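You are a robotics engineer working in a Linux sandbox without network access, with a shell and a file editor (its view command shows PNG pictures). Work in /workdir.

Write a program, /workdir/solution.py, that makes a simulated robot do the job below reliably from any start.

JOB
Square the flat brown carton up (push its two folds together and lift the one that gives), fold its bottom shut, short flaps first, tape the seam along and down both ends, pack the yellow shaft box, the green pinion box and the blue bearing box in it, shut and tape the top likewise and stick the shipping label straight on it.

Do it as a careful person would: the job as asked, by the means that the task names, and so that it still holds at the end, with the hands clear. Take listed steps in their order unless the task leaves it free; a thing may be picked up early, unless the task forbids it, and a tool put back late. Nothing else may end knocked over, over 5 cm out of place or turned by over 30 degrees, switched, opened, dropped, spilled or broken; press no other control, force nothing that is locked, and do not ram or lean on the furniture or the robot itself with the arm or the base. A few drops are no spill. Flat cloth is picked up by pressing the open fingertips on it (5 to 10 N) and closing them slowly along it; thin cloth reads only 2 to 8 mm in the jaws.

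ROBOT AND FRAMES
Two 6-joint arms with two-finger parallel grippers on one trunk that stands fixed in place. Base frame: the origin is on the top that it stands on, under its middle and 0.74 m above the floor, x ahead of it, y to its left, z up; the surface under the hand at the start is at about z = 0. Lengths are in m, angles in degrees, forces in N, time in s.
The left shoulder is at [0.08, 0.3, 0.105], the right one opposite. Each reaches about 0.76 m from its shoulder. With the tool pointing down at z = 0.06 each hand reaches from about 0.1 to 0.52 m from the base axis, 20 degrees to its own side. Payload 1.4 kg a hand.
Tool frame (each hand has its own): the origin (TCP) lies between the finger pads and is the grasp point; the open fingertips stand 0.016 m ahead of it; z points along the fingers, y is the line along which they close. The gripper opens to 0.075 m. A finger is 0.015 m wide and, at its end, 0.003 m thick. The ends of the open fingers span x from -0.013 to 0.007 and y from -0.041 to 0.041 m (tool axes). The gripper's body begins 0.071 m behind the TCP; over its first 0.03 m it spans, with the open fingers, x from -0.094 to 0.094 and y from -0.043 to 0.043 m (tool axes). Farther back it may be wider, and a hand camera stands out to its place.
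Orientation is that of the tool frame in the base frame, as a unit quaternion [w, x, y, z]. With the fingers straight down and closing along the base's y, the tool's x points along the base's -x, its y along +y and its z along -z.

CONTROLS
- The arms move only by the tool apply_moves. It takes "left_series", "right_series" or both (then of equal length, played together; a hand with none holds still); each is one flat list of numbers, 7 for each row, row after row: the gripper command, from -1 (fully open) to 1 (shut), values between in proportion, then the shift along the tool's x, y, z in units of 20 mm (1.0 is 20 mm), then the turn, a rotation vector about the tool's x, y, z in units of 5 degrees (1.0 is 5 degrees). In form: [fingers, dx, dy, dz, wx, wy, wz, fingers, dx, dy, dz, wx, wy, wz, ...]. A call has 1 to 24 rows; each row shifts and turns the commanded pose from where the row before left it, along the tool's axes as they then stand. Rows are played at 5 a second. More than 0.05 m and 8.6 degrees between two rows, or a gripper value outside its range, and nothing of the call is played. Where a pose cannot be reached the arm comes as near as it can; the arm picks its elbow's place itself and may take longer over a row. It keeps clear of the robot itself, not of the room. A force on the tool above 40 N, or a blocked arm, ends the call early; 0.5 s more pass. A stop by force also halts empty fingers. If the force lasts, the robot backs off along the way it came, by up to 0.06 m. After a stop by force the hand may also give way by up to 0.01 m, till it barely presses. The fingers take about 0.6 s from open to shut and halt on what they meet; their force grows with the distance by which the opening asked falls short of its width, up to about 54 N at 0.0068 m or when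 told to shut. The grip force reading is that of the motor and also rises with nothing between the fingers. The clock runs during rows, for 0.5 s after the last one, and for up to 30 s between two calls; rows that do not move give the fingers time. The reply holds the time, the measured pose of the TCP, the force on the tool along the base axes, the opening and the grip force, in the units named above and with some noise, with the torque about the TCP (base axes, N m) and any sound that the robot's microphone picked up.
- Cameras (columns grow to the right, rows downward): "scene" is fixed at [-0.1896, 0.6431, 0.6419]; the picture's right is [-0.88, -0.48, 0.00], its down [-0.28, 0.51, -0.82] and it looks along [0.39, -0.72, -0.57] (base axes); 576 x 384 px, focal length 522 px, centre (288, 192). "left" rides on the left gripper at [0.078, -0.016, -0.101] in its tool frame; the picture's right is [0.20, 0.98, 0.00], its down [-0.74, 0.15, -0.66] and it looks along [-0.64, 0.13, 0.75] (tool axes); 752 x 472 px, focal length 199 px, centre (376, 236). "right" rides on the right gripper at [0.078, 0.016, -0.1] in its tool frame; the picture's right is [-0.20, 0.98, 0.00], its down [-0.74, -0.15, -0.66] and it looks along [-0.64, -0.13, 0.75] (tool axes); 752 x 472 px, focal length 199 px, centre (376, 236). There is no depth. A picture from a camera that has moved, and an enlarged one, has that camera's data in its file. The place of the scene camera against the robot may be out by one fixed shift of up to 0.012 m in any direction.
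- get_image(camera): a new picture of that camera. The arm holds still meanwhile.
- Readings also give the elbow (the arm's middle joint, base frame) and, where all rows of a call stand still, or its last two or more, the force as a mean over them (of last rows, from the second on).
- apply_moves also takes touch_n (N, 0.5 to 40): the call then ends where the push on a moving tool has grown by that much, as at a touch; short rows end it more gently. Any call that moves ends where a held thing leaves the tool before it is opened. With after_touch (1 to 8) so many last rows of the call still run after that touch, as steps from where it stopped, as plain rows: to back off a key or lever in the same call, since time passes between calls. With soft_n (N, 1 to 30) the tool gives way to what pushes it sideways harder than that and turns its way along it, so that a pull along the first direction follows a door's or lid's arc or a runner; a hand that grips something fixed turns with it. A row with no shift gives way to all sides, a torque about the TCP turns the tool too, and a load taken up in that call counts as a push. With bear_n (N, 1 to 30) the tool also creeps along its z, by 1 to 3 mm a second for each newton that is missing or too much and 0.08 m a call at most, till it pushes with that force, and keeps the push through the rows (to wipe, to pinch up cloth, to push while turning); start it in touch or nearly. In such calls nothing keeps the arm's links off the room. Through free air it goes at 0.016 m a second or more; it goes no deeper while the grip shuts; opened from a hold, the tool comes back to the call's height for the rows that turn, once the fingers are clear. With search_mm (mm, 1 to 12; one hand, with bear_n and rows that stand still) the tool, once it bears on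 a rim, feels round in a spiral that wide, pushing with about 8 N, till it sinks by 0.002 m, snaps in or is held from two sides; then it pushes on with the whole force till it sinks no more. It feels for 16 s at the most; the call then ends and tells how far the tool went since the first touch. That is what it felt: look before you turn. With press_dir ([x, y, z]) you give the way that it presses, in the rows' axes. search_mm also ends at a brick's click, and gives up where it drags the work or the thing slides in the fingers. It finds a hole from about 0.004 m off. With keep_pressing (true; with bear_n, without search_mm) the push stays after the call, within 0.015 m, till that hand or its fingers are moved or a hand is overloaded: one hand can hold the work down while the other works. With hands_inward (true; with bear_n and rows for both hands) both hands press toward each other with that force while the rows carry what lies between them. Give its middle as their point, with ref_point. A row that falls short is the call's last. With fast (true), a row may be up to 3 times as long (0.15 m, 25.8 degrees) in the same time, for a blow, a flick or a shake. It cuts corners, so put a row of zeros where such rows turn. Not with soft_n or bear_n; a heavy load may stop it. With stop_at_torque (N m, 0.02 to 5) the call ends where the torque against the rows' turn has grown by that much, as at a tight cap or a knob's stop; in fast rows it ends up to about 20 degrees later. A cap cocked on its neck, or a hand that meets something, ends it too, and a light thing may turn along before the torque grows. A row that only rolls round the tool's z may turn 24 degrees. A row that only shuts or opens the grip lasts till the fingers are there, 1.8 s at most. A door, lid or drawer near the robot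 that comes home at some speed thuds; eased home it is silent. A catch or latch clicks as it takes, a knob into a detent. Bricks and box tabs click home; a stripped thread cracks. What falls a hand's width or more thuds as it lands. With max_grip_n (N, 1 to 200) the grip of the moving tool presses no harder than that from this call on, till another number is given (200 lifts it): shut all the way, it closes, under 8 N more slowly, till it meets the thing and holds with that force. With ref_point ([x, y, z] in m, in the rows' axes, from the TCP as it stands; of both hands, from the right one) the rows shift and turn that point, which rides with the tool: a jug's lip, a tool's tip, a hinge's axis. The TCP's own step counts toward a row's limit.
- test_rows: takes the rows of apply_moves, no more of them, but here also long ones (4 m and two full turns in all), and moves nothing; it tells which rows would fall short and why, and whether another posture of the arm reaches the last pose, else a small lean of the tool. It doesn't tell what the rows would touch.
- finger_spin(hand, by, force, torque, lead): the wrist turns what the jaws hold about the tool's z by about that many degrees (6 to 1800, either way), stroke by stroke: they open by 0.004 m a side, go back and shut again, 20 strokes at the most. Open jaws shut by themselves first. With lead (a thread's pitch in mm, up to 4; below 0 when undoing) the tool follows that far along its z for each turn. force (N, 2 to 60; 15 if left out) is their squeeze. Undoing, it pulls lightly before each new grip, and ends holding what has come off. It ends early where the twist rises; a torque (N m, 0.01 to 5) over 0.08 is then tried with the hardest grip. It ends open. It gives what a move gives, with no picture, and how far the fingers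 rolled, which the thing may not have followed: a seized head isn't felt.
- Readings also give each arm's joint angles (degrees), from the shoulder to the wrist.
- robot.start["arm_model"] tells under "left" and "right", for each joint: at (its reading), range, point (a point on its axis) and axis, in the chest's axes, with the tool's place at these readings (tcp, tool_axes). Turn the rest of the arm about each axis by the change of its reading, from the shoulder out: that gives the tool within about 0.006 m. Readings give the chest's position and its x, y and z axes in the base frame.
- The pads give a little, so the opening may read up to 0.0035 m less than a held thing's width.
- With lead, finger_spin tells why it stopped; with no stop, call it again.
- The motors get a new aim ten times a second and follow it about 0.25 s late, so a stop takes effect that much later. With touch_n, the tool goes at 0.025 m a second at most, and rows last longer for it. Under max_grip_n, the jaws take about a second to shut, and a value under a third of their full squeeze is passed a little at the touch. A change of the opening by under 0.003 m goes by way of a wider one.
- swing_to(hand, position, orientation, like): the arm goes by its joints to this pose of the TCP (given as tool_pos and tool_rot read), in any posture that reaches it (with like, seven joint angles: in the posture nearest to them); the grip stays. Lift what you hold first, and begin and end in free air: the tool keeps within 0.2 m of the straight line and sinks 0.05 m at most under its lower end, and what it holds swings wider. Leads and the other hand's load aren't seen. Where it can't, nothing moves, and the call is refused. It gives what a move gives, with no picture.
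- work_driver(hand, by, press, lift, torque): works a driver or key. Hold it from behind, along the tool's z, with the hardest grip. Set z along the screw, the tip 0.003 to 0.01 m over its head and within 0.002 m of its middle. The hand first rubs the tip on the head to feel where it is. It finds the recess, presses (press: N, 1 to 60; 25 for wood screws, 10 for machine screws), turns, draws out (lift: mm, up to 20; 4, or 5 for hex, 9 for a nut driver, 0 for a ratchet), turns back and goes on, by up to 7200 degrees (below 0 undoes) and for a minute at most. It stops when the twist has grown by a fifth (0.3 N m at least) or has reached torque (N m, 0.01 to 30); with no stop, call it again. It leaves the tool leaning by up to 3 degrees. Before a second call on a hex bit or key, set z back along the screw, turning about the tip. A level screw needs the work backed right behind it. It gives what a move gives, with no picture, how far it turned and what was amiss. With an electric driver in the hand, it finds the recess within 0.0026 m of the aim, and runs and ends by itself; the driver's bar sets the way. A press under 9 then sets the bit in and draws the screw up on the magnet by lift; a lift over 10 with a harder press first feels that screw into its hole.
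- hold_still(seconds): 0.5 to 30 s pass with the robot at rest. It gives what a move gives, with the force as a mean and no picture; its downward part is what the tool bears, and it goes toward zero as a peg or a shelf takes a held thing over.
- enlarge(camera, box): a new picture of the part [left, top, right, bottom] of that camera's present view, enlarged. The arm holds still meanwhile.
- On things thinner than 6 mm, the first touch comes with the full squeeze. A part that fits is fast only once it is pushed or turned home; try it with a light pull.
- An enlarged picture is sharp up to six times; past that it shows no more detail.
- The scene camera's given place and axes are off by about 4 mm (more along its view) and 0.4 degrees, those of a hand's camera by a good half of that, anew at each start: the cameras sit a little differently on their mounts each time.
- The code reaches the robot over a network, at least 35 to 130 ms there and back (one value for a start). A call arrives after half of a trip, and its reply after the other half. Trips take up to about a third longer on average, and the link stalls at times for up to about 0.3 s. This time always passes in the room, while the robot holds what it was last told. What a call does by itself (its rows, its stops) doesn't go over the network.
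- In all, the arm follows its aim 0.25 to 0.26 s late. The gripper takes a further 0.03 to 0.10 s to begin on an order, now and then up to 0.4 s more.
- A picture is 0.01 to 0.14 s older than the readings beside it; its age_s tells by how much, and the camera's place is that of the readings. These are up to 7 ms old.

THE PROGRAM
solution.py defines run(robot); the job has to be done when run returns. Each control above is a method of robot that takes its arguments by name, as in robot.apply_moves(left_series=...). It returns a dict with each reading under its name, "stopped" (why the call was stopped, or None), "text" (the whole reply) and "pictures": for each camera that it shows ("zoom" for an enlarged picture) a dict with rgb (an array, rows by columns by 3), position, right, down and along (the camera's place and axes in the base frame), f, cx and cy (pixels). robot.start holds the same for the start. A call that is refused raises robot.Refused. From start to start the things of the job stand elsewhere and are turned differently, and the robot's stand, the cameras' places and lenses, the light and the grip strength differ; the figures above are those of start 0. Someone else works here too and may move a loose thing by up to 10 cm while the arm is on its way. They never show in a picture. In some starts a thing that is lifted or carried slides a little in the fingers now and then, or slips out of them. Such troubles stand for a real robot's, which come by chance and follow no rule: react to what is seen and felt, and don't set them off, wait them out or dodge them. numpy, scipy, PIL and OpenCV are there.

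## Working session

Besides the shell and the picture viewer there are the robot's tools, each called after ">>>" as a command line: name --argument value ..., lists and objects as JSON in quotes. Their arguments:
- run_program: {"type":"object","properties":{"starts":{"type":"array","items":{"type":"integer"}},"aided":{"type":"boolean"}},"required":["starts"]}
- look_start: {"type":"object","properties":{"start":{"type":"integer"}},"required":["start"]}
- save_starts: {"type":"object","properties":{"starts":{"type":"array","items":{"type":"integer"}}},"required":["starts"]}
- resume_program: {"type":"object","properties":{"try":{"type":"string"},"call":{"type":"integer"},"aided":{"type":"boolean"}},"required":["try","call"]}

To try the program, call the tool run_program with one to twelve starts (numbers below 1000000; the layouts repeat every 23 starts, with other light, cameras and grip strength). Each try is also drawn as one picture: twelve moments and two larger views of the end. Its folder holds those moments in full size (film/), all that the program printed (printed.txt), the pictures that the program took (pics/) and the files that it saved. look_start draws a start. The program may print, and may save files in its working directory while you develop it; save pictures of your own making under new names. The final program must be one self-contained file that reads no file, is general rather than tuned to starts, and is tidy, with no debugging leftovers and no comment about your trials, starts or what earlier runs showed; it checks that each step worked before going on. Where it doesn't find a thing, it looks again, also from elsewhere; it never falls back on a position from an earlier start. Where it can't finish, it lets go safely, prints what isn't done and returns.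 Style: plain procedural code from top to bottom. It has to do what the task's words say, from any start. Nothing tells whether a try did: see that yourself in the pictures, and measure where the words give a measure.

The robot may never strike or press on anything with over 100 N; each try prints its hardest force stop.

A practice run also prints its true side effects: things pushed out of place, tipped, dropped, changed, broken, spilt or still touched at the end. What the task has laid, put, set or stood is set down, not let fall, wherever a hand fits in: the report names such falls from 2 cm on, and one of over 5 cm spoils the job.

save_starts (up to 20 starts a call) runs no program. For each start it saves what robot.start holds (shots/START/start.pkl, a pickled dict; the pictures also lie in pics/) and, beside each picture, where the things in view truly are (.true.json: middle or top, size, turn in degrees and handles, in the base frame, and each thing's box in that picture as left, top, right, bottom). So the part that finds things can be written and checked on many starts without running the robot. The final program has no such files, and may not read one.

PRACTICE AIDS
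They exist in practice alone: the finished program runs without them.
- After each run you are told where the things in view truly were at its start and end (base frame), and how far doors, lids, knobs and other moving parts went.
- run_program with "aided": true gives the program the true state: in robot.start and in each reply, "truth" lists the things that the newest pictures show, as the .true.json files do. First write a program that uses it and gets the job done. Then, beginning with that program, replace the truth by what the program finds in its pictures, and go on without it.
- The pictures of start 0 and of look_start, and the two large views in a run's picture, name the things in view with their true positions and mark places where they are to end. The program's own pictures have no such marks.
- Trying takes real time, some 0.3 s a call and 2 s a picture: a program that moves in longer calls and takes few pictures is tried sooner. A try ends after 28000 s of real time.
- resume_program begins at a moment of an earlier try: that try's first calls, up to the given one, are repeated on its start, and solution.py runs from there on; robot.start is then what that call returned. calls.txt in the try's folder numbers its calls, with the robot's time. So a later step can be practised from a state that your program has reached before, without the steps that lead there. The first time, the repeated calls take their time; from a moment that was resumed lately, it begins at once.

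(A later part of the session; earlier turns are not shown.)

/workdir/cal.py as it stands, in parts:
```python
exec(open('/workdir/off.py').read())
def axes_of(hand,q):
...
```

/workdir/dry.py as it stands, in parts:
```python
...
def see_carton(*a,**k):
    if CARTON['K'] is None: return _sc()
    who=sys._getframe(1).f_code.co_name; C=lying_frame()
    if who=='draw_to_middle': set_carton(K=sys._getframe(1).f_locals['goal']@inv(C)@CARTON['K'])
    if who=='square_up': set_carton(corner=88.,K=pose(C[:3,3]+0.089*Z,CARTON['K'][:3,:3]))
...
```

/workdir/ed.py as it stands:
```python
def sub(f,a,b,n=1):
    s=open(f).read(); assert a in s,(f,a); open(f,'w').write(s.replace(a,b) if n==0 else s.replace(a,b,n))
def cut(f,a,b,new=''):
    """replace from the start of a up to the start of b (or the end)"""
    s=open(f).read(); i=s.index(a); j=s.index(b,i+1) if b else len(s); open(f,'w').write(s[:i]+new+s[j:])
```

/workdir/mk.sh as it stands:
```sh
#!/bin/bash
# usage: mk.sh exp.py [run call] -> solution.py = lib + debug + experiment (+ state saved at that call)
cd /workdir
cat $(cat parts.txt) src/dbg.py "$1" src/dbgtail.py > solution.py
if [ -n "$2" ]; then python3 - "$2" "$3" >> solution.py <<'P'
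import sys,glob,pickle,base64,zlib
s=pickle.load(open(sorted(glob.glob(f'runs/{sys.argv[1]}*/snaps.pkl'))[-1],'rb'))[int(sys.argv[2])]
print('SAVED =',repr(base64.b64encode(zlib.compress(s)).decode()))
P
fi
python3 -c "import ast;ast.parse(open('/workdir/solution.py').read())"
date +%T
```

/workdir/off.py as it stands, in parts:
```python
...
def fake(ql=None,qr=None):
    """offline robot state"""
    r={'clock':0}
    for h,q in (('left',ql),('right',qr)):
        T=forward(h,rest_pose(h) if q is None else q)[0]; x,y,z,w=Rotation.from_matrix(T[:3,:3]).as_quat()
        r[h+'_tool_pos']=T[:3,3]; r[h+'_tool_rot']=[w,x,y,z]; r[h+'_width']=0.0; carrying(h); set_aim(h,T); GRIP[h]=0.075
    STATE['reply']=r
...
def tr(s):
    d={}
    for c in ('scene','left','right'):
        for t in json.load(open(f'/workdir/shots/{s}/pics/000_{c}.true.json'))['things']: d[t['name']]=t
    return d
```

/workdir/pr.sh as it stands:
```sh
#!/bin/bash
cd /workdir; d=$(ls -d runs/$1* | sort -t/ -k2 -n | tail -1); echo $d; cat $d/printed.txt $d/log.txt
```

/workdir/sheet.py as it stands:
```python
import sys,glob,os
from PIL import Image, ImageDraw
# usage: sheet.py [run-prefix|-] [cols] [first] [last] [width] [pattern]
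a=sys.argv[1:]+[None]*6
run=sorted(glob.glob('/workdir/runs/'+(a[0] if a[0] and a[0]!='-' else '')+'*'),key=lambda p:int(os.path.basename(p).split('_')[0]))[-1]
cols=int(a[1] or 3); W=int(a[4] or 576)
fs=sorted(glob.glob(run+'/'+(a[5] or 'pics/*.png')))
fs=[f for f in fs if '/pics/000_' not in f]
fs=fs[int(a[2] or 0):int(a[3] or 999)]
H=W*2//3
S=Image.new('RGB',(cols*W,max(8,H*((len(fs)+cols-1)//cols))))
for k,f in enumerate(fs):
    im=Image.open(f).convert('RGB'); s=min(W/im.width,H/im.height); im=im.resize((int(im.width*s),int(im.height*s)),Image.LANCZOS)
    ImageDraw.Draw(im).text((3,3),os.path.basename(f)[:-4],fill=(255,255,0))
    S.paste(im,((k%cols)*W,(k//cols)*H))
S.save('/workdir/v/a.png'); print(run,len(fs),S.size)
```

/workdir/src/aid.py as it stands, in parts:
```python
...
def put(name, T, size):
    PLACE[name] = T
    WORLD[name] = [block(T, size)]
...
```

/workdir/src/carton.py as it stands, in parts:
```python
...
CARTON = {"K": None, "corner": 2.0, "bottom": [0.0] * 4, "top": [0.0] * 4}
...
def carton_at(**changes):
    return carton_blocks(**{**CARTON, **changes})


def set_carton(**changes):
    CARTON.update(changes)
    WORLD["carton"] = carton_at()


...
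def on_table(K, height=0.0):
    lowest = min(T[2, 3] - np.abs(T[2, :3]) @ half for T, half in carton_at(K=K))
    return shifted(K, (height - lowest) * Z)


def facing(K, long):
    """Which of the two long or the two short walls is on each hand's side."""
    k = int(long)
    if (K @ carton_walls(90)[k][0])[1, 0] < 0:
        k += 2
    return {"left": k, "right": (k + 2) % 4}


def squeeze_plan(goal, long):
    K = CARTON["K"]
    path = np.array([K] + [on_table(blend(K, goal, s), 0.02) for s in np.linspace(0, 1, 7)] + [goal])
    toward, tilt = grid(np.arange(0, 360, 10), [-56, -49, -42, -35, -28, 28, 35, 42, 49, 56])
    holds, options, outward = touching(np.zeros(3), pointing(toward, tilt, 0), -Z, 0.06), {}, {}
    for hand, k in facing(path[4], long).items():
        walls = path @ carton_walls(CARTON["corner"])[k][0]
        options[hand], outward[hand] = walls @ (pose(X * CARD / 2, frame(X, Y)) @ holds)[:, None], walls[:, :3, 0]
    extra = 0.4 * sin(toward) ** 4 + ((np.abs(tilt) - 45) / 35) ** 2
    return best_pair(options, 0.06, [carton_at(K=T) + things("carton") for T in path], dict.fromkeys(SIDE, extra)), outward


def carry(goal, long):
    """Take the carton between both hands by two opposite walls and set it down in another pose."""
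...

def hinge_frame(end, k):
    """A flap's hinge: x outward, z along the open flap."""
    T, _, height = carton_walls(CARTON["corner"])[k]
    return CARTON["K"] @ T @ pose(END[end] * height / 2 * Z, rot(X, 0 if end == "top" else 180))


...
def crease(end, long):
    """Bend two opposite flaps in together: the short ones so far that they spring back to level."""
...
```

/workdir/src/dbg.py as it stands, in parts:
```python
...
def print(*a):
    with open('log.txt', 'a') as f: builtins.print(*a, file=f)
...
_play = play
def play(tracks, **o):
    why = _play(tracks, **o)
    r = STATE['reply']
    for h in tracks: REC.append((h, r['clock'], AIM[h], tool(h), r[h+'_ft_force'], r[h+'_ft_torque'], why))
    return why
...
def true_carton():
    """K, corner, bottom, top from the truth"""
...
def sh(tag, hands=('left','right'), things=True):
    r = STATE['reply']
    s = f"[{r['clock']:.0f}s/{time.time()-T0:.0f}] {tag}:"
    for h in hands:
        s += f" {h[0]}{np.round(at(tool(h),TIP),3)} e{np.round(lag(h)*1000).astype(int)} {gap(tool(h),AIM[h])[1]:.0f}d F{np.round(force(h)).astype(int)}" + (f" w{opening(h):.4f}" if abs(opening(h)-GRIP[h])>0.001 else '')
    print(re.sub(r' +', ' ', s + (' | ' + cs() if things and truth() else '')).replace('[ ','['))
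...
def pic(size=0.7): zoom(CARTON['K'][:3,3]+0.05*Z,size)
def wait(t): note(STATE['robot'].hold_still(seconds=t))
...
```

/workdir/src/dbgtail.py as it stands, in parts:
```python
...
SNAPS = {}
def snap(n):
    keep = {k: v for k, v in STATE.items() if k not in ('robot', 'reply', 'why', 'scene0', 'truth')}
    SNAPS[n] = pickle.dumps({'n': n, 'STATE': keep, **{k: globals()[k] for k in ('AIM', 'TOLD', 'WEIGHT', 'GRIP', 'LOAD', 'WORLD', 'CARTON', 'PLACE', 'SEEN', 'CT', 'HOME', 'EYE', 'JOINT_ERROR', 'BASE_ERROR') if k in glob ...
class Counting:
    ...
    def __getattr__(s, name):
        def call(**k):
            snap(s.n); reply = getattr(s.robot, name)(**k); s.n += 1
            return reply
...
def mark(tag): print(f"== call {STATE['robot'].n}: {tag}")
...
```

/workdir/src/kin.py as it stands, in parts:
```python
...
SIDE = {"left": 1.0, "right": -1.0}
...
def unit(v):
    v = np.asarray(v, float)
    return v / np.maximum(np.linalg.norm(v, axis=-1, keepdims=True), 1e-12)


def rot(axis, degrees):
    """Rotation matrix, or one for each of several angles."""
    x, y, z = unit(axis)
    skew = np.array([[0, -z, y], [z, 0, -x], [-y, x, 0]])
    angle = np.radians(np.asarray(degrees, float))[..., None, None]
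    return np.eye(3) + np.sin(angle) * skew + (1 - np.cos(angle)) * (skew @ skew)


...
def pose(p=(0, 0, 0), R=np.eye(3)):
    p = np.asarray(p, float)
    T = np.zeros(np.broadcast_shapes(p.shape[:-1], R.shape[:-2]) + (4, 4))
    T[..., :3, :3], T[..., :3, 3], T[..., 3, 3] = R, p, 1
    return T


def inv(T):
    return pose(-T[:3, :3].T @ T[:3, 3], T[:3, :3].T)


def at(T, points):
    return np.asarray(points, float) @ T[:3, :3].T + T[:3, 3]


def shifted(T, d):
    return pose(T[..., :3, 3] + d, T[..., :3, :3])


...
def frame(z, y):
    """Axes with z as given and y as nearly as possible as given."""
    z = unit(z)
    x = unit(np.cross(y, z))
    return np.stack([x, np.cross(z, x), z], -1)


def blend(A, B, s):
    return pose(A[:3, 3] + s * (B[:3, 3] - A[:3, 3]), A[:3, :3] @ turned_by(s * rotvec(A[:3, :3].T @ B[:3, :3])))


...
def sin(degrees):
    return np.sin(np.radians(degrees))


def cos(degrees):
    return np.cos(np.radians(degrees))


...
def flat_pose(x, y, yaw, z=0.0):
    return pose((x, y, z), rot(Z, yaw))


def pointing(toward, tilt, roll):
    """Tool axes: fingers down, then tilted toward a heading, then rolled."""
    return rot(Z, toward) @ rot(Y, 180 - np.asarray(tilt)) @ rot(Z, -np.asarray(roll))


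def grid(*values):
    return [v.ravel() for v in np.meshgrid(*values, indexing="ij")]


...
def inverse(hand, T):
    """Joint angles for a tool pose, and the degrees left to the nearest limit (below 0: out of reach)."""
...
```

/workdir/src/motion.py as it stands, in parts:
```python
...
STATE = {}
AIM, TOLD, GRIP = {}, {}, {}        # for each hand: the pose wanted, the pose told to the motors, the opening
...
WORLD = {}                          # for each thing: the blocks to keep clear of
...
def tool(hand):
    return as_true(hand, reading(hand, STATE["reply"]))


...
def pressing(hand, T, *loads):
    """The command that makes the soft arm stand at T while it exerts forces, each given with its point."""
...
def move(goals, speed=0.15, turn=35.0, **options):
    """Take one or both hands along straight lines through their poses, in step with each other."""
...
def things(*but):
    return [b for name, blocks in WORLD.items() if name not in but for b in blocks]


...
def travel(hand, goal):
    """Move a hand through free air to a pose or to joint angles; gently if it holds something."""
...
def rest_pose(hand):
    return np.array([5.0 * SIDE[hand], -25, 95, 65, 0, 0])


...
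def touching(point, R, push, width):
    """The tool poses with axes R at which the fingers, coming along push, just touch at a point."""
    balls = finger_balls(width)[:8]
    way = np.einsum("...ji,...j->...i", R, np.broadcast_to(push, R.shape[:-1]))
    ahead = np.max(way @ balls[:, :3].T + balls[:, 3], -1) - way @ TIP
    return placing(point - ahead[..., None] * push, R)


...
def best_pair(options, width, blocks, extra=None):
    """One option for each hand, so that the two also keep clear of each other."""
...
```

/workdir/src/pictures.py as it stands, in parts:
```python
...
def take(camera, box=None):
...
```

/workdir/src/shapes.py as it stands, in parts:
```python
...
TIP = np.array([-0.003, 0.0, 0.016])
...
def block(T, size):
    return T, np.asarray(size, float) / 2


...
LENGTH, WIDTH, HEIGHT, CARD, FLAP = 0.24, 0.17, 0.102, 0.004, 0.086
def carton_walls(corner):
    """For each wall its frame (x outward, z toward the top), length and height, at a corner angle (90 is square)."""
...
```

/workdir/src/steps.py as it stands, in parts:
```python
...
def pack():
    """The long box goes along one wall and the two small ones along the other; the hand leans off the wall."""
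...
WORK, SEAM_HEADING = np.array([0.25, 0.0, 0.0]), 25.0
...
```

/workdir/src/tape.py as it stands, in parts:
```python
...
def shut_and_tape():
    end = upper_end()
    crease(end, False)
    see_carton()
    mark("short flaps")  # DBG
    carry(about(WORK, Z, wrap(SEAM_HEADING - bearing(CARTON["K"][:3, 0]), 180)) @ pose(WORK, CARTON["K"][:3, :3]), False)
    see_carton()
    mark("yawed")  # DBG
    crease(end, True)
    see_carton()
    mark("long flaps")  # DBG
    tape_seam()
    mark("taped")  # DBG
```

```bash
cd /workdir && ./pr.sh | cut -c1-220; python3 sheet.py - 2 0 2 700
```

```text
runs/045_start5
   pair 109 21 cost 0.90 0.77 room 0.230
== call 180: squeezed
[311s/71] sq: l[0.357 0.075 0.14 ] e[24 4 -2] 6d F[10 5 0] r[0.145 -0.064 0.136] e[-13 -17 -11] 6d F[-8 -6 0] | K[0.249 0.005 0.137] yaw33 up-z~0 c89 b[90,90,90,90] t[-0,1,1,0]
       [[[129, 6, -34], [129, -4, 27]], [[-125, 30, -10], [-125, -28, 11]]] [[-8, 9, 129, -2, -79, 49], [96, -9, 112, 72, -45, -53]]
[312s/74] 1: l[0.356 0.074 0.157] e[23 4 -5] 7d F[4 2 -1] r[0.145 -0.064 0.153] e[-13 -18 -14] 7d F[-5 -4 -1] | K[0.248 0.005 0.137] yaw33 up-z~0 c89 b[90,90,90,90] t[-0,1,1,0]
       [[[128, 7, -51], [129, -4, 10]], [[-125, 30, -25], [-124, -28, -4]]] [[-8, 6, 127, 4, -78, 48], [96, -9, 108, 76, -44, -53]]
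[313s/78] 2: l[0.35 0.08 0.173] e[22 5 -9] 7d F[4 3 -1] r[0.151 -0.074 0.184] e[-15 -23 -17] 7d F[-5 -3 0] | K[0.248 -0. 0.143] yaw39 up-z~3 c89 b[90,90,90,90] t[-0,1,1,0]
       [[[127, 13, -65], [129, -11, -9]], [[-125, 27, -36], [-124, -34, -30]]] [[-8, 3, 117, 34, -70, 42], [86, -21, 107, 70, -30, -39]]
[315s/81] 3: l[0.333 0.086 0.182] e[12 5 -8] 4d F[-1 0 -1] r[0.167 -0.073 0.208] e[-12 -15 -14] 5d F[-1 -1 -2] | K[0.258 -0.014 0.137] yaw56 up-z~0 c89 b[90,90,90,90] t[-0,1,1,-0]
       [[[124, 27, -69], [127, -13, -22]], [[-107, -13, -66], [-92, -72, -76]]] [[-8, 2, 111, 54, -62, 45], [68, -29, 109, 63, -8, -26]]
[316s/84] 4: l[0.314 0.086 0.189] e[1 -1 2] 1d F[-4 0 -2] r[0.195 -0.075 0.217] e[2 -3 -1] 0d F[0 1 0] | K[0.248 -0.021 0.137] yaw59 up-z~0 c89 b[90,90,90,90] t[-0,1,1,-0]
       [[[125, 27, -70], [127, -25, -36]], [[-79, 10, -68], [-68, -45, -93]]] [[-10, 2, 106, 68, -56, 52], [45, -31, 112, 56, 19, -14]]
== call 186: end
/workdir/runs/045_start5 2 (1400, 466)
```

View /workdir/v/a.png

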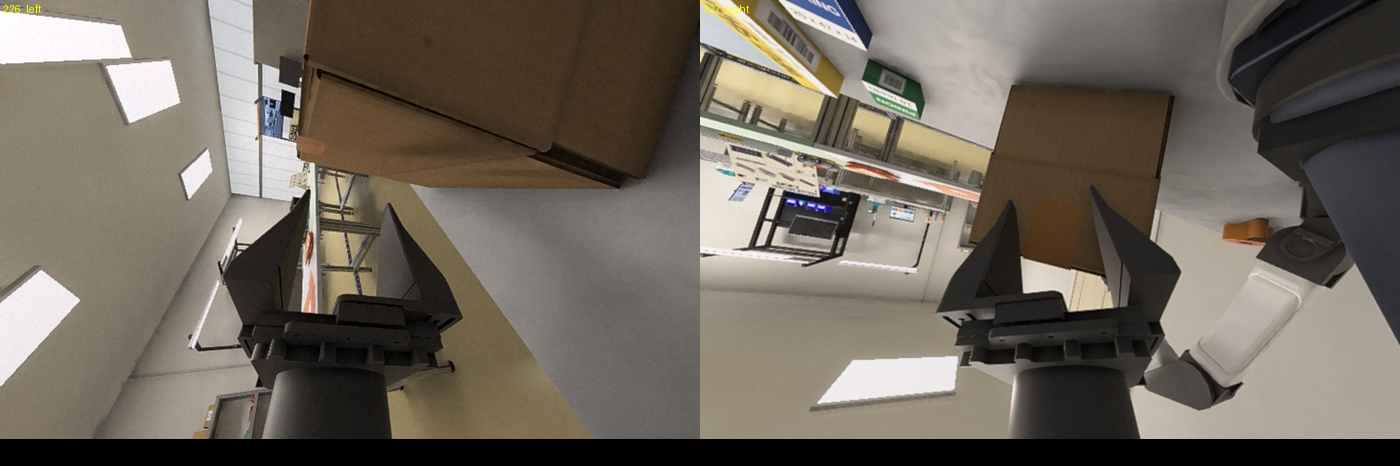

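```bash
cd /workdir && grep -h -A3 -B1 "squeeze" runs/0[23]*/log.txt | cut -c1-200 | tail -42
```

```text
  File "solution.py", line 570, in best_pair
    raise Trouble("the hands have no room")
--
  File "solution.py", line 650, in carry
    tracks, outward = squeeze_plan(goal, long)
  File "solution.py", line 643, in squeeze_plan
    tracks = best_pair(options, 0.05, [carton_at(K=T) + things("carton") for T in [K] + path + [goal]])
  File "solution.py", line 570, in best_pair
    raise Trouble("the hands have no room")
--
  File "solution.py", line 688, in carry
    tracks, outward = squeeze_plan(goal, long)
  File "solution.py", line 681, in squeeze_plan
    tracks = best_pair(options, 0.05, [carton_at(K=T) + things("carton") for T in [K] + path + [goal]])
  File "solution.py", line 608, in best_pair
    raise Trouble("the hands have no room")
--
  File "solution.py", line 688, in carry
    tracks, outward = squeeze_plan(goal, long)
  File "solution.py", line 681, in squeeze_plan
    tracks = best_pair(options, 0.05, [carton_at(K=T) + things("carton") for T in [K] + path + [goal]])
  File "solution.py", line 608, in best_pair
    raise Trouble("the hands have no room")
--
   pair 388 297 cost 0.27 1.03 room 0.253
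[139s/139] squeeze: l[0.26 0.068 0.09 ] e[-1 3 2] 1d F[5 8 0] r[0.26 -0.178 0.092] e[0 -6 4] 1d F[0 -6 0] | K[0.26 -0.051 0.089] yaw90 up-y~0 c92 b[0?,1,1,-0] t[0?,0,1,-1]
[140s/141] squeeze: l[0.26 0.068 0.09 ] e[-1 8 2] 3d F[3 14 2] r[0.26 -0.177 0.092] e[0 -11 3] 1d F[1 -15 4] | K[0.26 -0.051 0.089] yaw90 up-y~0 c92 b[0?,1,1,-0] t[0?,0,1,-1]
[145s/149] carried: l[0.259 0.124 0.136] e[9 12 -1] 6d F[0 6 2] r[0.255 -0.121 0.138] e[5 -7 1] 3d F[-1 -5 1] | K[0.253 0.003 0.09 ] yaw91 up-y~2 c85 b[0?,1,1,-0] t[0?,2,1,-1]
[147s/151] flipped: l[0.243 0.159 0.14 ] e[-5 -1 3] 1d F[-1 0 0] r[0.252 -0.162 0.139] e[0 0 2] 0d F[0 4 -1] | K[0.247 0. 0.089] yaw92 up-y~0 c85 b[0?,1,1,-0] t[0?,1,1,-1]
   pair 272 357 cost 1.78 1.72 room 0.073
--
   settle right 0.007 0.7
[131s/122] squeeze: l[0.261 0.055 0.089] e[-2 8 -7] 3d F[0 7 0] r[0.254 -0.188 0.087] e[-2 -10 -8] 1d F[0 -10 2] | K[0.259 -0.062 0.089] yaw89 up-y~0 c92 b[0?,0,1,0] t[0?,0,1,-1]
[135s/129] half: l[0.255 0.086 0.179] e[1 8 -12] 5d F[0 6 0] r[0.251 -0.156 0.173] e[3 -9 -13] 3d F[2 -8 0] | K[0.254 -0.03 0.166] yaw89 up-y~45 c92 b[0?,0,1,0] t[0?,0,1,-1]
[138s/136] carried: l[0.257 0.117 0.165] e[15 8 18] 6d F[0 11 7] r[0.254 -0.125 0.142] e[13 -9 2] 5d F[-2 -11 5] | K[0.267 0. 0.136] yaw87 up-z~0 c94 b[0?,0,1,0] t[0?,4,1,-4]
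[140s/139] flipped: l[0.246 0.152 0.135] e[-2 -5 -2] 0d F[-1 -1 -2] r[0.248 -0.158 0.133] e[-4 -1 -4] 1d F[-1 3 -1] | K[0.263 0.001 0.137] yaw87 up-z~0 c94 b[0?,0,1,0] t[0?,2,1,-1]
--
   settle left 0.008 0.6
[181s/82] squeeze: l[0.275 0.131 0.133] e[13 12 -9] 5d F[0 7 2] r[0.261 -0.113 0.147] e[-2 -15 -2] 4d F[2 -9 4] | K[0.267 0.007 0.137] yaw87 up-z~0 c90 b[87,-0,85,-0] t[-0,1,1,-0]
[184s/87] half: l[0.322 0.107 0.152] e[13 8 -10] 4d F[0 3 -1] r[0.192 -0.096 0.166] e[-14 -17 -16] 6d F[-2 -4 1] | K[0.254 0.005 0.143] yaw60 up-z~3 c88 b[87,-0,85,-0] t[-0,1,1,-0]
[186s/94] carried: l[0.357 0.059 0.132] e[15 8 -9] 5d F[1 2 0] r[0.141 -0.053 0.15 ] e[-15 -5 0] 5d F[-6 -2 6] | K[0.251 0.005 0.136] yaw31 up-z~0 c88 b[87,-0,85,-0] t[-0,1,1,0]
[188s/97] yawed: l[0.39 0.075 0.132] e[0 0 -5] 1d F[-4 -2 -1] r[0.108 -0.075 0.142] e[-2 0 5] 0d F[1 0 -1] | K[0.251 0.005 0.137] yaw32 up-z~0 c88 b[87,-0,85,-0] t[-0,1,1,0]
```

```bash
cd /workdir && cat > exp/e22.py <<'E'
def run(robot):
    goal=on_table(pose(WORK,rot(Z,65)@rot(X,-90)))
    tracks, outward = squeeze_plan(goal, False)
    def P(f): return {hand: [pressing(hand, T, (at(T, TIP), -f * out+(0.8*Z if 0<k<8 else 0))) for k,(T, out) in enumerate(zip(tracks[hand], outward[hand]))] for hand in SIDE}
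    def rel():
        K=true_carton()['K']; print('      ',[ (1000*at(inv(K)@tool(h),[(-0.003,-0.031,0.016),(-0.003,0.031,0.016)])).round().astype(int).tolist() for h in SIDE])
    wait(3)
    for f in (7,10,13):
        p=P(f)
        move({h:p[h][0] for h in SIDE},0.06); sh(f'f{f}'); rel()
        move({h:p[h][1] for h in SIDE},0.03); sh(f'up'); rel(); wait(2); sh('w',[]); rel()
        if true_carton()['K'][2,3]>0.15: break
        move({h:p[h][0] for h in SIDE},0.06)
    for k in range(2,9):
        move({h:p[h][k] for h in SIDE}, 0.06, 22); sh(str(k)); rel()
        if true_carton()['K'][2,3]<0.14 and k<6: break
    pic()
E
./mk.sh exp/e22.py 045 180
```

```text
01:24:59
```

>>> resume_program --try "045_start5" --call 180 --aided true

```text
start 5: the program ran to its end; ended at 347 s after 22 calls; force stops 1, the hardest at 42 N; side effects: spares carton right is still touched; spares carton left is still touched; spares carton left bottom is still touched; picture: runs/046_start5/film.png
truly, at the start (base frame, m): flat brown carton middle [0.316, 0.24, 0.002], turned 101.0 degrees; yellow shaft box middle [0.191, 0.015, 0.017], turned -5.0 degrees; flat brown carton inside top [0.359, 0.249, 0.089], turned 101.0 degrees; green pinion box middle [0.181, -0.083, 0.015], turned -57.0 degrees; blue bearing box middle [0.326, -0.017, 0.01], turned 109.0 degrees; shipping label middle [0.085, 0.606, 0.075], turned 89.0 degrees; flat brown carton front bottom flap middle [0.408, 0.258, 0.002], turned to 0.0 degrees (shut 90.0, open 0.0); flat brown carton left bottom flap middle [0.411, 0.223, 0.009], turned to 0.0 degrees (shut 90.0, open 0.0); flat brown carton left wall middle [0.322, 0.206, 0.009], turned to 2.0 degrees (shut 90.0, open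 0.0); flat brown carton back bottom flap middle [0.374, 0.425, 0.012], turned to 0.0 degrees (shut 90.0, open 0.0); flat brown carton back wall middle [0.282, 0.407, 0.012], turned to 178.0 degrees (shut 90.0, open 0.0); flat brown carton front top flap middle [0.224, 0.222, 0.002], turned to 0.0 degrees (shut 90.0, open 0.0); flat brown carton left top flap middle [0.234, 0.188, 0.009], turned to 0.0 degrees (shut 90.0, open 0.0); flat brown carton back top flap middle [0.19, 0.388, 0.012], turned to 0.0 degrees (shut 90.0, open 0.0); red tape gun middle [0.264, 0.67, 0.029], turned -90.0 degrees
truly, at the end (base frame, m): flat brown carton middle [0.344, -0.032, 0.136], turned 65.0 degrees; flat brown carton inside top [0.266, 0.005, 0.181], turned 65.0 degrees; shipping label middle [0.085, 0.606, 0.075], turned 89.0 degrees; flat brown carton left wall middle [0.214, -0.105, 0.136], turned to 89.3 degrees (shut 90.0, open 0.0); flat brown carton right wall middle [0.318, 0.116, 0.137], turned to 89.2 degrees (shut 90.0, open 0.0); flat brown carton left bottom flap middle [0.233, -0.066, 0.183], turned to 90.6 degrees (shut 90.0, open 0.0); flat brown carton right bottom flap middle [0.299, 0.077, 0.183], turned to 89.9 degrees (shut 90.0, open 0.0); flat brown carton left top flap middle [0.215, -0.104, 0.046], turned to 1.1 degrees (shut 90.0, open 0.0); flat brown carton front bottom flap middle [0.305, -0.014, 0.187], turned to 90.1 degrees (shut 90.0, open 0.0); flat brown carton back bottom flap middle [0.227, 0.025, 0.187], turned to 89.8 degrees (shut 90.0, open 0.0); flat brown carton back wall middle [0.188, 0.043, 0.136], turned to 90.8 degrees (shut 90.0, open 0.0); flat brown carton back top flap middle [0.188, 0.043, 0.043], turned to 0.5 degrees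 (shut 90.0, open 0.0); flat brown carton front top flap middle [0.345, -0.032, 0.043], turned to -0.4 degrees (shut 90.0, open 0.0)
truly, parts that move: flat brown carton front bottom flap turns from 90 (shut) to 0 (open) degrees: 0 at the start, 0 to 90.2 on the way, 90.1 at the end; flat brown carton left bottom flap turns from 90 (shut) to 0 (open) degrees: 0 at the start, 0 to 90.6 on the way, 90.6 at the end; flat brown carton left wall turns from 90 (shut) to 0 (open) degrees: 2 at the start, 2 to 89.3 on the way, 89.3 at the end; flat brown carton back bottom flap turns from 90 (shut) to 0 (open) degrees: 0 at the start, 0 to 90.1 on the way, 89.8 at the end; flat brown carton back wall turns from 90 (shut) to 0 (open) degrees: 178 at the start, 90.8 to 178 on the way, 90.8 at the end; flat brown carton front top flap turns from 90 (shut) to 0 (open) degrees: 0 at the start, -1 to 3.8 on the way, -0.4 at the end; flat brown carton left top flap turns from 90 (shut) to 0 (open) degrees: 0 at the start, 0 to 1.1 on the way, 1.1 at the end; flat brown carton back top flap turns from 90 (shut) to 0 (open) degrees: 0 at the start, 0 to 0.5 on the way, 0.5 at the end
```

```bash
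cd /workdir && ./pr.sh | sed 's/ b\[.*//' | cut -c1-220
```

```text
runs/046_start5
   pair 109 21 cost 0.90 0.77 room 0.230
[316s/28] f7: l[0.359 0.076 0.12 ] e[23 3 -22] 7d F[7 5 1] r[0.142 -0.058 0.122] e[-12 -11 -27] 5d F[-7 -3 4] | K[0.25 0.006 0.137] yaw32 up-z~0 c89
       [[[129, 4, -14], [129, -6, 47]], [[-125, 26, 5], [-125, -33, 24]]]
[318s/31] up: l[0.358 0.075 0.139] e[22 3 -28] 6d F[4 1 -1] r[0.144 -0.064 0.135] e[-12 -16 -36] 6d F[-3 -5 -3] | K[0.25 0.003 0.137] yaw33 up-z~0 c89
       [[[130, 3, -33], [130, -7, 28]], [[-125, 27, -9], [-125, -31, 12]]]
[320s/37] w: | K[0.25 0.003 0.137] yaw33 up-z~0 c89
       [[[130, 3, -33], [130, -7, 28]], [[-125, 27, -9], [-125, -31, 12]]]
[322s/42] f10: l[0.359 0.075 0.121] e[31 5 -24] 8d F[5 4 0] r[0.143 -0.059 0.122] e[-18 -18 -33] 8d F[-9 -5 3] | K[0.251 0.004 0.137] yaw33 up-z~0 c89
       [[[129, 3, -16], [129, -7, 46]], [[-125, 24, 4], [-124, -35, 24]]]
[324s/46] up: l[0.357 0.076 0.139] e[29 5 -31] 8d F[7 3 -2] r[0.144 -0.063 0.136] e[-18 -22 -41] 9d F[-7 -6 -2] | K[0.251 0.001 0.137] yaw33 up-z~0 c89
       [[[130, 0, -33], [129, -9, 28]], [[-125, 25, -10], [-124, -33, 11]]]
[327s/52] w: | K[0.251 0.002 0.137] yaw33 up-z~0 c89
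       [[[130, 0, -33], [129, -9, 29]], [[-125, 25, -10], [-124, -33, 11]]]
[329s/58] f13: l[0.358 0.076 0.121] e[38 8 -27] 11d F[11 5 0] r[0.143 -0.058 0.122] e[-25 -23 -39] 10d F[-10 -7 3] | K[0.252 0.003 0.137] yaw32 up-z~0 c89
       [[[129, -1, -15], [129, -10, 46]], [[-125, 22, 4], [-124, -36, 24]]]
[331s/61] up: l[0.358 0.075 0.141] e[38 6 -32] 11d F[9 4 -1] r[0.145 -0.062 0.137] e[-24 -26 -46] 12d F[-8 -6 -1] | K[0.252 0.001 0.137] yaw33 up-z~0 c89
       [[[129, 1, -35], [129, -8, 26]], [[-125, 23, -11], [-124, -35, 10]]]
[333s/67] w: | K[0.252 0.001 0.137] yaw33 up-z~0 c89
       [[[129, 1, -35], [129, -8, 26]], [[-125, 23, -11], [-124, -35, 10]]]
[337s/77] 2: l[0.35 0.082 0.157] e[34 10 -37] 10d F[13 8 -3] r[0.15 -0.069 0.167] e[-28 -34 -54] 13d F[-10 -8 0] | K[0.256 -0.004 0.16 ] yaw38 up-z~13 c89
       [[[128, -4, -34], [127, -16, 27]], [[-124, 17, -6], [-123, -42, 13]]]
[338s/81] 3: l[0.342 0.09 0.166] e[35 13 -39] 10d F[8 7 -3] r[0.158 -0.078 0.184] e[-39 -40 -63] 15d F[-9 -7 3] | K[0.257 -0.006 0.163] yaw44 up-z~14 c89
       [[[127, 0, -41], [127, -27, 15]], [[-123, 12, -7], [-122, -50, -3]]]
[340s/85] 4: l[0.333 0.097 0.163] e[34 15 -41] 10d F[7 9 -3] r[0.168 -0.089 0.188] e[-47 -32 -55] 14d F[-8 -9 0] | K[0.258 -0.006 0.159] yaw50 up-z~10 c89
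       [[[126, 11, -39], [126, -33, 4]], [[-123, 12, -3], [-123, -47, -22]]]
[341s/88] 5: l[0.327 0.103 0.151] e[34 17 -40] 10d F[4 9 -3] r[0.181 -0.098 0.173] e[-37 -17 -35] 10d F[-9 -10 0] | K[0.265 -0.007 0.144] yaw57 up-z~4 c89
       [[[125, 20, -27], [125, -37, -4]], [[-124, 4, 0], [-124, -44, -39]]]
[343s/92] 6: l[0.321 0.112 0.127] e[33 24 -40] 10d F[3 12 -1] r[0.199 -0.104 0.161] e[-14 -9 -7] 3d F[-9 -16 14] w0.0589 | K[0.274 -0.003 0.137] yaw65 up-z~0 c89
       [[[123, 24, 6], [125, -37, 13]], [[-124, -7, 0], [-124, -44, -49]]]
   stop: stopped in row 5 (right hand): the force on the tool passed its limit at 42 N (the readings are from after the stop); the commanded pose is now the measured one
[345s/96] 7: l[0.32 0.124 0.087] e[0 0 0] 0d F[0 1 -1] r[0.201 -0.101 0.152] e[0 0 0] 0d F[0 0 0] | K[0.266 0.006 0.136] yaw65 up-z~0 c89
       [[[130, 29, 53], [131, -33, 47]], [[-127, -11, 15], [-121, -15, -47]]]
[346s/100] 8: l[0.314 0.119 0.088] e[28 30 -25] 12d F[9 16 -1] r[0.202 -0.1 0.147] e[-21 -3 42] 19d F[-7 -12 24] | K[0.266 0.006 0.136] yaw65 up-z~0 c89
       [[[123, 26, 52], [124, -35, 45]], [[-125, -10, 20], [-121, -16, -42]]]
== call 202: end
```

```bash
cd /workdir && python3 - <<'E'
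from ed import *
sub('src/dbg.py',"def play(tracks, **o):\n","def play(tracks, **o):\n    snap(STATE['robot'].n)\n")
sub('src/dbgtail.py',"snap(s.n); reply","s.n in SNAPS or snap(s.n); reply")
E
cat > exp/e23.py <<'E'
def run(robot):
    carry(pose(WORK,rot(Z,90)@rot(X,180)),False); see_carton(); sh('y90',[]); mark('yaw90')
    for w,toward,tilt,roll,f,v in [(0.06,0,30,0,8,0.03),(0.06,0,30,180,8,0.03),(0.0,0,30,0,8,0.03),(0.0,60,30,0,8,0.03),(0.0,0,50,90,8,0.03),(0.06,90,15,0,8,0.03),(0.06,0,55,0,8,0.03),(0.06,0,55,0,8,0.2),(0.06,0,55,0,20,0.03)]:
        K=CARTON['K']; T={}; O={}
        for h,k in facing(K,False).items():
            W=K@carton_walls(90)[k][0]; o=O[h]=W[:3,0]; fw=np.cross(o,Z)*SIDE[h]
            d=unit(-Z*cos(toward)+fw*sin(toward)); z=-o*cos(tilt)+d*sin(tilt)
            c=[touching(W[:3,3]+o*CARD/2, frame(z,s*np.cross(o,d))@rot(Z,roll),-o,w) for s in (1,-1)]
            T[h]=c[0] if roll==180 or (roll==0 and toward==0 and w) else max(c,key=lambda A:inverse(h,A)[1])
        m=min(inverse(h,T[h])[1] for h in SIDE); print((w,toward,tilt,roll,f,v),'margin',round(m),'x.out',round(T['left'][:3,0]@O['left'],2))
        if m<3: continue
        for h in SIDE: GRIP[h]=w; travel(h,shifted(T[h],0.03*O[h]))
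        def P(z): return {h:pressing(h,shifted(T[h],z*Z),(at(T[h],TIP)+z*Z,-f*O[h])) for h in SIDE}
        move({h:[T[h],P(0)[h]] for h in SIDE},0.08)
        def s(): return f"{true_carton()['K'][2,3]*1000:.0f} "+str([round(at(tool(h),TIP)[2]*1000) for h in SIDE])
        a=s(); move(P(0.035),v); b=s(); wait(1); print('     ',a,'>',b,'>',s())
        move({h:[P(0)[h],T[h],shifted(T[h],0.03*O[h])] for h in SIDE},0.08); see_carton()
E
./mk.sh exp/e23.py 044 175; python3 dry.py 5 | grep -v "^    "
```

```text
01:28:28
   pair 148 2 cost 0.44 0.17 room 0.250
[8s/0] squeeze
[11s/0] half
[14s/0] carried
[16s/0] y90
== call 181: yaw90
(0.06, 0, 30, 0, 8, 0.03) margin 28 x.out -0.5
(0.06, 0, 30, 180, 8, 0.03) margin 30 x.out 0.5
(0.0, 0, 30, 0, 8, 0.03) margin 30 x.out 0.5
(0.0, 60, 30, 0, 8, 0.03) margin 7 x.out -0.5
(0.0, 0, 50, 90, 8, 0.03) margin 27 x.out -0.0
(0.06, 90, 15, 0, 8, 0.03) margin -1 x.out -0.26
(0.06, 0, 55, 0, 8, 0.03) margin 13 x.out -0.82
(0.06, 0, 55, 0, 8, 0.2) margin 13 x.out -0.82
(0.06, 0, 55, 0, 20, 0.03) margin 13 x.out -0.82
== call 229: end
5 clock 99 calls 55 cpu 1
```

>>> resume_program --try "044_start5" --call 175 --aided true

```text
start 5: the program ran to its end; ended at 410 s after 57 calls; force stops 0; side effects: none; picture: runs/047_start5/film.png
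truly, at the start (base frame, m): flat brown carton middle [0.316, 0.24, 0.002], turned 101.0 degrees; yellow shaft box middle [0.191, 0.015, 0.017], turned -5.0 degrees; flat brown carton inside top [0.359, 0.249, 0.089], turned 101.0 degrees; green pinion box middle [0.181, -0.083, 0.015], turned -57.0 degrees; blue bearing box middle [0.326, -0.017, 0.01], turned 109.0 degrees; shipping label middle [0.085, 0.606, 0.075], turned 89.0 degrees; flat brown carton front bottom flap middle [0.408, 0.258, 0.002], turned to 0.0 degrees (shut 90.0, open 0.0); flat brown carton left bottom flap middle [0.411, 0.223, 0.009], turned to 0.0 degrees (shut 90.0, open 0.0); flat brown carton left wall middle [0.322, 0.206, 0.009], turned to 2.0 degrees (shut 90.0, open 0.0); flat brown carton back bottom flap middle [0.374, 0.425, 0.012], turned to 0.0 degrees (shut 90.0, open 0.0); flat brown carton back wall middle [0.282, 0.407, 0.012], turned to 178.0 degrees (shut 90.0, open 0.0); flat brown carton front top flap middle [0.224, 0.222, 0.002], turned to 0.0 degrees (shut 90.0, open 0.0); flat brown carton left top flap middle [0.234, 0.188, 0.009], turned to 0.0 degrees (shut 90.0, open 0.0); flat brown carton back top flap middle [0.19, 0.388, 0.012], turned to 0.0 degrees (shut 90.0, open 0.0); red tape gun middle [0.264, 0.67, 0.029], turned -90.0 degrees
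truly, at the end (base frame, m): flat brown carton middle [0.344, 0.011, 0.137], turned 95.0 degrees; flat brown carton inside top [0.258, 0.003, 0.181], turned 95.0 degrees; green pinion box middle [0.3, -0.269, 0.015], turned -97.0 degrees; blue bearing box middle [0.198, -0.296, 0.01], turned 89.0 degrees; shipping label middle [0.085, 0.606, 0.075], turned 89.0 degrees; flat brown carton right wall middle [0.246, 0.125, 0.137], turned to 89.3 degrees (shut 90.0, open 0.0); flat brown carton left wall middle [0.269, -0.118, 0.137], turned to 89.3 degrees (shut 90.0, open 0.0); flat brown carton right bottom flap middle [0.25, 0.082, 0.183], turned to 89.8 degrees (shut 90.0, open 0.0); flat brown carton left bottom flap middle [0.265, -0.075, 0.183], turned to 89.8 degrees (shut 90.0, open 0.0); flat brown carton left top flap middle [0.269, -0.117, 0.047], turned to 1.0 degrees (shut 90.0, open 0.0); flat brown carton back bottom flap middle [0.214, 0.001, 0.187], turned to 89.7 degrees (shut 90.0, open 0.0); flat brown carton front bottom flap middle [0.301, 0.007, 0.187], turned to 90.1 degrees (shut 90.0, open 0.0); flat brown carton back wall middle [0.171, -0.004, 0.137], turned to 90.7 degrees (shut 90.0, open 0.0); flat brown carton front top flap middle [0.343, 0.011, 0.043], turned to 1.0 degrees (shut 90.0, open 0.0)
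truly, parts that move: flat brown carton front bottom flap turns from 90 (shut) to 0 (open) degrees: 0 at the start, 0 to 90.2 on the way, 90.1 at the end; flat brown carton left bottom flap turns from 90 (shut) to 0 (open) degrees: 0 at the start, 0 to 90 on the way, 89.8 at the end; flat brown carton left wall turns from 90 (shut) to 0 (open) degrees: 2 at the start, 2 to 89.3 on the way, 89.3 at the end; flat brown carton back bottom flap turns from 90 (shut) to 0 (open) degrees: 0 at the start, 0 to 90.1 on the way, 89.7 at the end; flat brown carton back wall turns from 90 (shut) to 0 (open) degrees: 178 at the start, 90.7 to 178 on the way, 90.7 at the end; flat brown carton front top flap turns from 90 (shut) to 0 (open) degrees: 0 at the start, 0 to 1.8 on the way, 1 at the end; flat brown carton left top flap turns from 90 (shut) to 0 (open) degrees: 0 at the start, 0 to 1.1 on the way, 1 at the end; flat brown carton back top flap turns from 90 (shut) to 0 (open) degrees: 0 at the start, 0 to 0 on the way, 0 at the end
```

```bash
cd /workdir && ./pr.sh | sed 's/ b\[.*//' | cut -c1-220
```

```text
runs/047_start5
   pair 148 2 cost 0.44 0.17 room 0.250
[311s/16] squeeze: l[0.356 0.074 0.138] e[24 6 -7] 6d F[8 3 0] r[0.146 -0.065 0.136] e[-12 -15 -15] 6d F[-6 -4 4] | K[0.248 0.007 0.136] yaw34 up-z~0 c89
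[314s/22] half: l[0.31 0.11 0.159] e[18 7 -5] 5d F[6 6 1] r[0.187 -0.109 0.147] e[-17 -26 -34] 9d F[-4 -6 -4] | K[0.243 0.002 0.145] yaw61 up-z~3 c89
[316s/29] carried: l[0.255 0.122 0.139] e[13 9 -8] 6d F[0 8 0] r[0.251 -0.127 0.133] e[0 -22 -17] 7d F[-1 -7 -1] | K[0.25 -0.004 0.137] yaw89 up-z~0 c89
[318s/33] y90: | K[0.25 -0.004 0.137] yaw89 up-z~0 c89
== call 181: yaw90
(0.06, 0, 30, 0, 8, 0.03) margin 28 x.out -0.5
      136 [140, 133] > 165 [172, 168] > 165 [172, 168]
(0.06, 0, 30, 180, 8, 0.03) margin 29 x.out 0.5
      137 [142, 137] > 171 [176, 171] > 171 [176, 171]
(0.0, 0, 30, 0, 8, 0.03) margin 29 x.out 0.5
      136 [143, 139] > 169 [176, 172] > 170 [176, 173]
(0.0, 60, 30, 0, 8, 0.03) margin 6 x.out 0.5
   TEXT 357 the left upper arm leant on something, up to 17 N
   stop: stopped in row 5 (left hand): the arm was blocked (upper arm on something outside); the commanded pose is now the measured one
   TEXT 358 the left upper arm leant on something, up to 14 N
   settle left 0.012 4.6
   TEXT 358 left hand out of reach, approached as far as the arm can: row 1 (row 1: joint 2 at its end (1 is at the shoulder); short by 0.004 m and 2.0 degrees) / the left upper arm leant on something, up to 21 N
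   TEXT 360 the left upper arm leant on something, up to 16 N
   TEXT 361 left hand out of reach, approached as far as the arm can: row 1 (row 1: joint 2 at its end (1 is at the shoulder); short by 0.007 m and 1.0 degrees) / the left upper arm leant on something, up to 20 N
   TEXT 364 the left upper arm leant on something, up to 17 N
   TEXT 366 the left forearm leant on something, up to 4 N
      137 [133, 136] > 146 [192, 166] > 146 [192, 166]
   TEXT 367 left hand out of reach, approached as far as the arm can: row 6 (row 6: joint 2 at its end (1 is at the shoulder); short by 0.008 m and 0.0 degrees) / the left forearm leant on something, up to 23 N
(0.0, 0, 50, 90, 8, 0.03) margin 24 x.out -0.0
   TEXT 370 the left forearm leant on something, up to 22 N
   settle left 0.014 5.0
      137 [141, 144] > 168 [172, 177] > 168 [172, 177]
(0.06, 90, 15, 0, 8, 0.03) margin -3 x.out -0.26
(0.06, 0, 55, 0, 8, 0.03) margin 6 x.out -0.82
      137 [139, 140] > 136 [171, 173] > 137 [171, 174]
(0.06, 0, 55, 0, 8, 0.2) margin 5 x.out -0.82
      136 [140, 142] > 136 [171, 175] > 136 [174, 180]
(0.06, 0, 55, 0, 20, 0.03) margin 7 x.out -0.82
      136 [141, 144] > 142 [174, 176] > 142 [174, 176]
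== call 232: end
```

```bash
cd /workdir
python3 - <<'E'
from ed import *
cut('src/carton.py','def squeeze_plan','def hinge_frame','''def squeeze_plan(goal, lift):
    """Both hands' poses on the short walls. To lift, the fingers stand steeply, for only their ends have grip."""
    K = CARTON["K"]
    share = np.clip(np.arange(-1, 8) / 6, 0, 1)
    path = np.array([K] + [on_table(blend(K, goal, s), lift) for s in share[1:-1]] + [goal])
    tilts = np.linspace(-1, 1, 9) * (32 if lift else 56)
    toward, first, last = grid(np.arange(0, 360, 10), tilts, tilts)
    holds = touching(np.zeros(3), pointing(toward[:, None], first[:, None] + np.outer(last - first, share), 0), -Z, 0.06)
    options, outward = {}, {}
    for hand, k in facing(path[4], False).items():
        walls = path @ carton_walls(CARTON["corner"])[k][0]
        options[hand], outward[hand] = walls @ pose(X * CARD / 2, frame(X, Y)) @ holds, walls[:, :3, 0]
    extra = (0.3 if lift else 0.8) * sin(toward) ** 4 + (first / 70) ** 4 + (last / 70) ** 4 + ((last - first) / 80) ** 2
    return best_pair(options, 0.06, [carton_at(K=T) + things("carton") for T in path], dict.fromkeys(SIDE, extra)), outward


def carry(goal):
    """Take the carton between both hands and slide it to another pose, or lift it if it is to be tipped."""
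    goal = on_table(goal)
    lift = 0.015 if goal[2, :3] @ CARTON["K"][2, :3] < 0.9 else 0.0
    tracks, outward = squeeze_plan(goal, lift)
    for hand in SIDE:
        GRIP[hand] = 0.06
        travel(hand, shifted(tracks[hand][0], 0.03 * outward[hand][0]))
    pressed = {hand: [pressing(hand, shifted(T, -0.004 * out), (at(T, TIP), -6 * out)) for T, out in zip(tracks[hand], outward[hand])]
               for hand in SIDE}
    move({hand: [tracks[hand][0], pressed[hand][0]] for hand in SIDE}, 0.06)
    sh("squeeze")  # DBG
    move({hand: pressed[hand][1:5] for hand in SIDE}, 0.06, 22)
    sh("half")  # DBG
    move({hand: pressed[hand][5:] for hand in SIDE}, 0.06, 22)
    sh("carried")  # DBG
    move({hand: [tracks[hand][-1], shifted(tracks[hand][-1], 0.03 * outward[hand][-1])] for hand in SIDE}, 0.06)
    set_carton(K=goal)


''')
sub('src/tape.py','CARTON["K"][:3, :3]), False)','CARTON["K"][:3, :3]))')
E
cat > /tmp/a.py <<'E'
exec(open('/workdir/off.py').read())
for s in range(23):
    t=tr(s).get('leaflet'); print(s,t and (t['centre'],t['size'],t['yaw']))
fake(); STATE['taper']='left'; STATE['packer']='right'
put('leaflet',flat_pose(-0.16,0.25,90,0.13),(0.42,0.2,0.265))
def tryc(a,b):
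    CARTON.update(corner=90.,bottom=[90]*4,top=[0]*4); CARTON['K']=pose(WORK,rot(Z,a[0])@rot(X,a[1])); set_carton(K=on_table(CARTON['K']))
    goal=on_table(pose(WORK,rot(Z,b[0])@rot(X,b[1])))
    print(a,b,end='')
    try: squeeze_plan(goal,0.015*(a[1]!=b[1]))
    except Trouble as e: pass
for a,b in [((25,180),(90,180)),((90,180),(90,90)),((90,180),(90,-90)),((80,180),(80,-90)),((90,90),(90,180)),((90,-90),(72,0)),((90,-90),(90,0)),((80,-90),(80,0)),((90,90),(90,0)),((90,179),(90,0)),((90,-179),(90,0)),((90,0),(25,0)),((72,0),(25,0))]: tryc(a,b)
E
python3 /tmp/a.py
```

```text
0 ([0.387, -0.154, 0.133], [0.42, 0.193, 0.265], -94.0)
1 None
2 ([0.419, -0.103, 0.133], [0.42, 0.193, 0.265], -104.0)
3 None
4 None
5 None
6 None
7 None
8 None
9 None
10 None
11 None
12 ([0.478, -0.202, 0.133], [0.42, 0.193, 0.265], -87.0)
13 None
14 None
15 None
16 None
17 None
18 None
19 None
20 None
21 None
22 None
(25, 180) (90, 180)   pair 1211 2845 cost 1.26 0.53 room 0.236
(90, 180) (90, 90)   pair 1761 1275 cost 0.68 0.68 room 0.248
(90, 180) (90, -90)   pair 1114 1933 cost 0.47 0.45 room 0.248
(80, 180) (80, -90)   pair 961 262 cost 0.61 0.37 room 0.252
(90, 90) (90, 180)   pair 1761 1275 cost 0.68 0.68 room 0.248
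(90, -90) (72, 0)   pair 134 981 cost 1.06 0.57 room 0.254
(90, -90) (90, 0)   pair 134 1063 cost 1.06 0.62 room 0.254
(80, -90) (80, 0)   pair 152 973 cost 0.71 0.63 room 0.254
(90, 90) (90, 0)   pair 2663 395 cost 1.80 1.80 room 0.248
(90, 179) (90, 0)   pair 1903 1093 cost 121.10 121.10 room 0.248
(90, -179) (90, 0)   pair 778 2236 cost 29.34 29.34 room 0.248
(90, 0) (25, 0)   pair 2825 1397 cost 1.65 1.07 room 0.254
(72, 0) (25, 0)   pair 2582 1397 cost 1.46 1.15 room 0.255
```

```bash
cd /workdir && cat > exp/e24.py <<'E'
def run(robot):
    WORLD['behind']=[block(pose((-0.3,0,0.13)),(0.42,2,0.27))]
    carry(pose(WORK,rot(Z,85)@rot(X,-90))); see_carton(); sh('lying',[]); mark('lying')
    carry(pose(WORK,rot(Z,75))); see_carton(); sh('upright',[]); mark('upright')
    travel('left',rest_pose('left')); pack(); mark('packed'); take('right'); pic()
    crease('top', False); see_carton(); mark("short flaps"); pic()
    carry(pose(WORK,rot(Z,25))); see_carton(); mark("yawed")
    crease('top', True); see_carton(); mark("long flaps"); pic()
E
./mk.sh exp/e24.py 047 181; python3 dry.py 5 -q
```

```text
01:33:43
Traceback (most recent call last):
  File "solution.py", line 1281, in run
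  File "solution.py", line 1256, in run
  File "solution.py", line 740, in carry
  File "soluti
5 clock 101 calls 46 cpu 2
```

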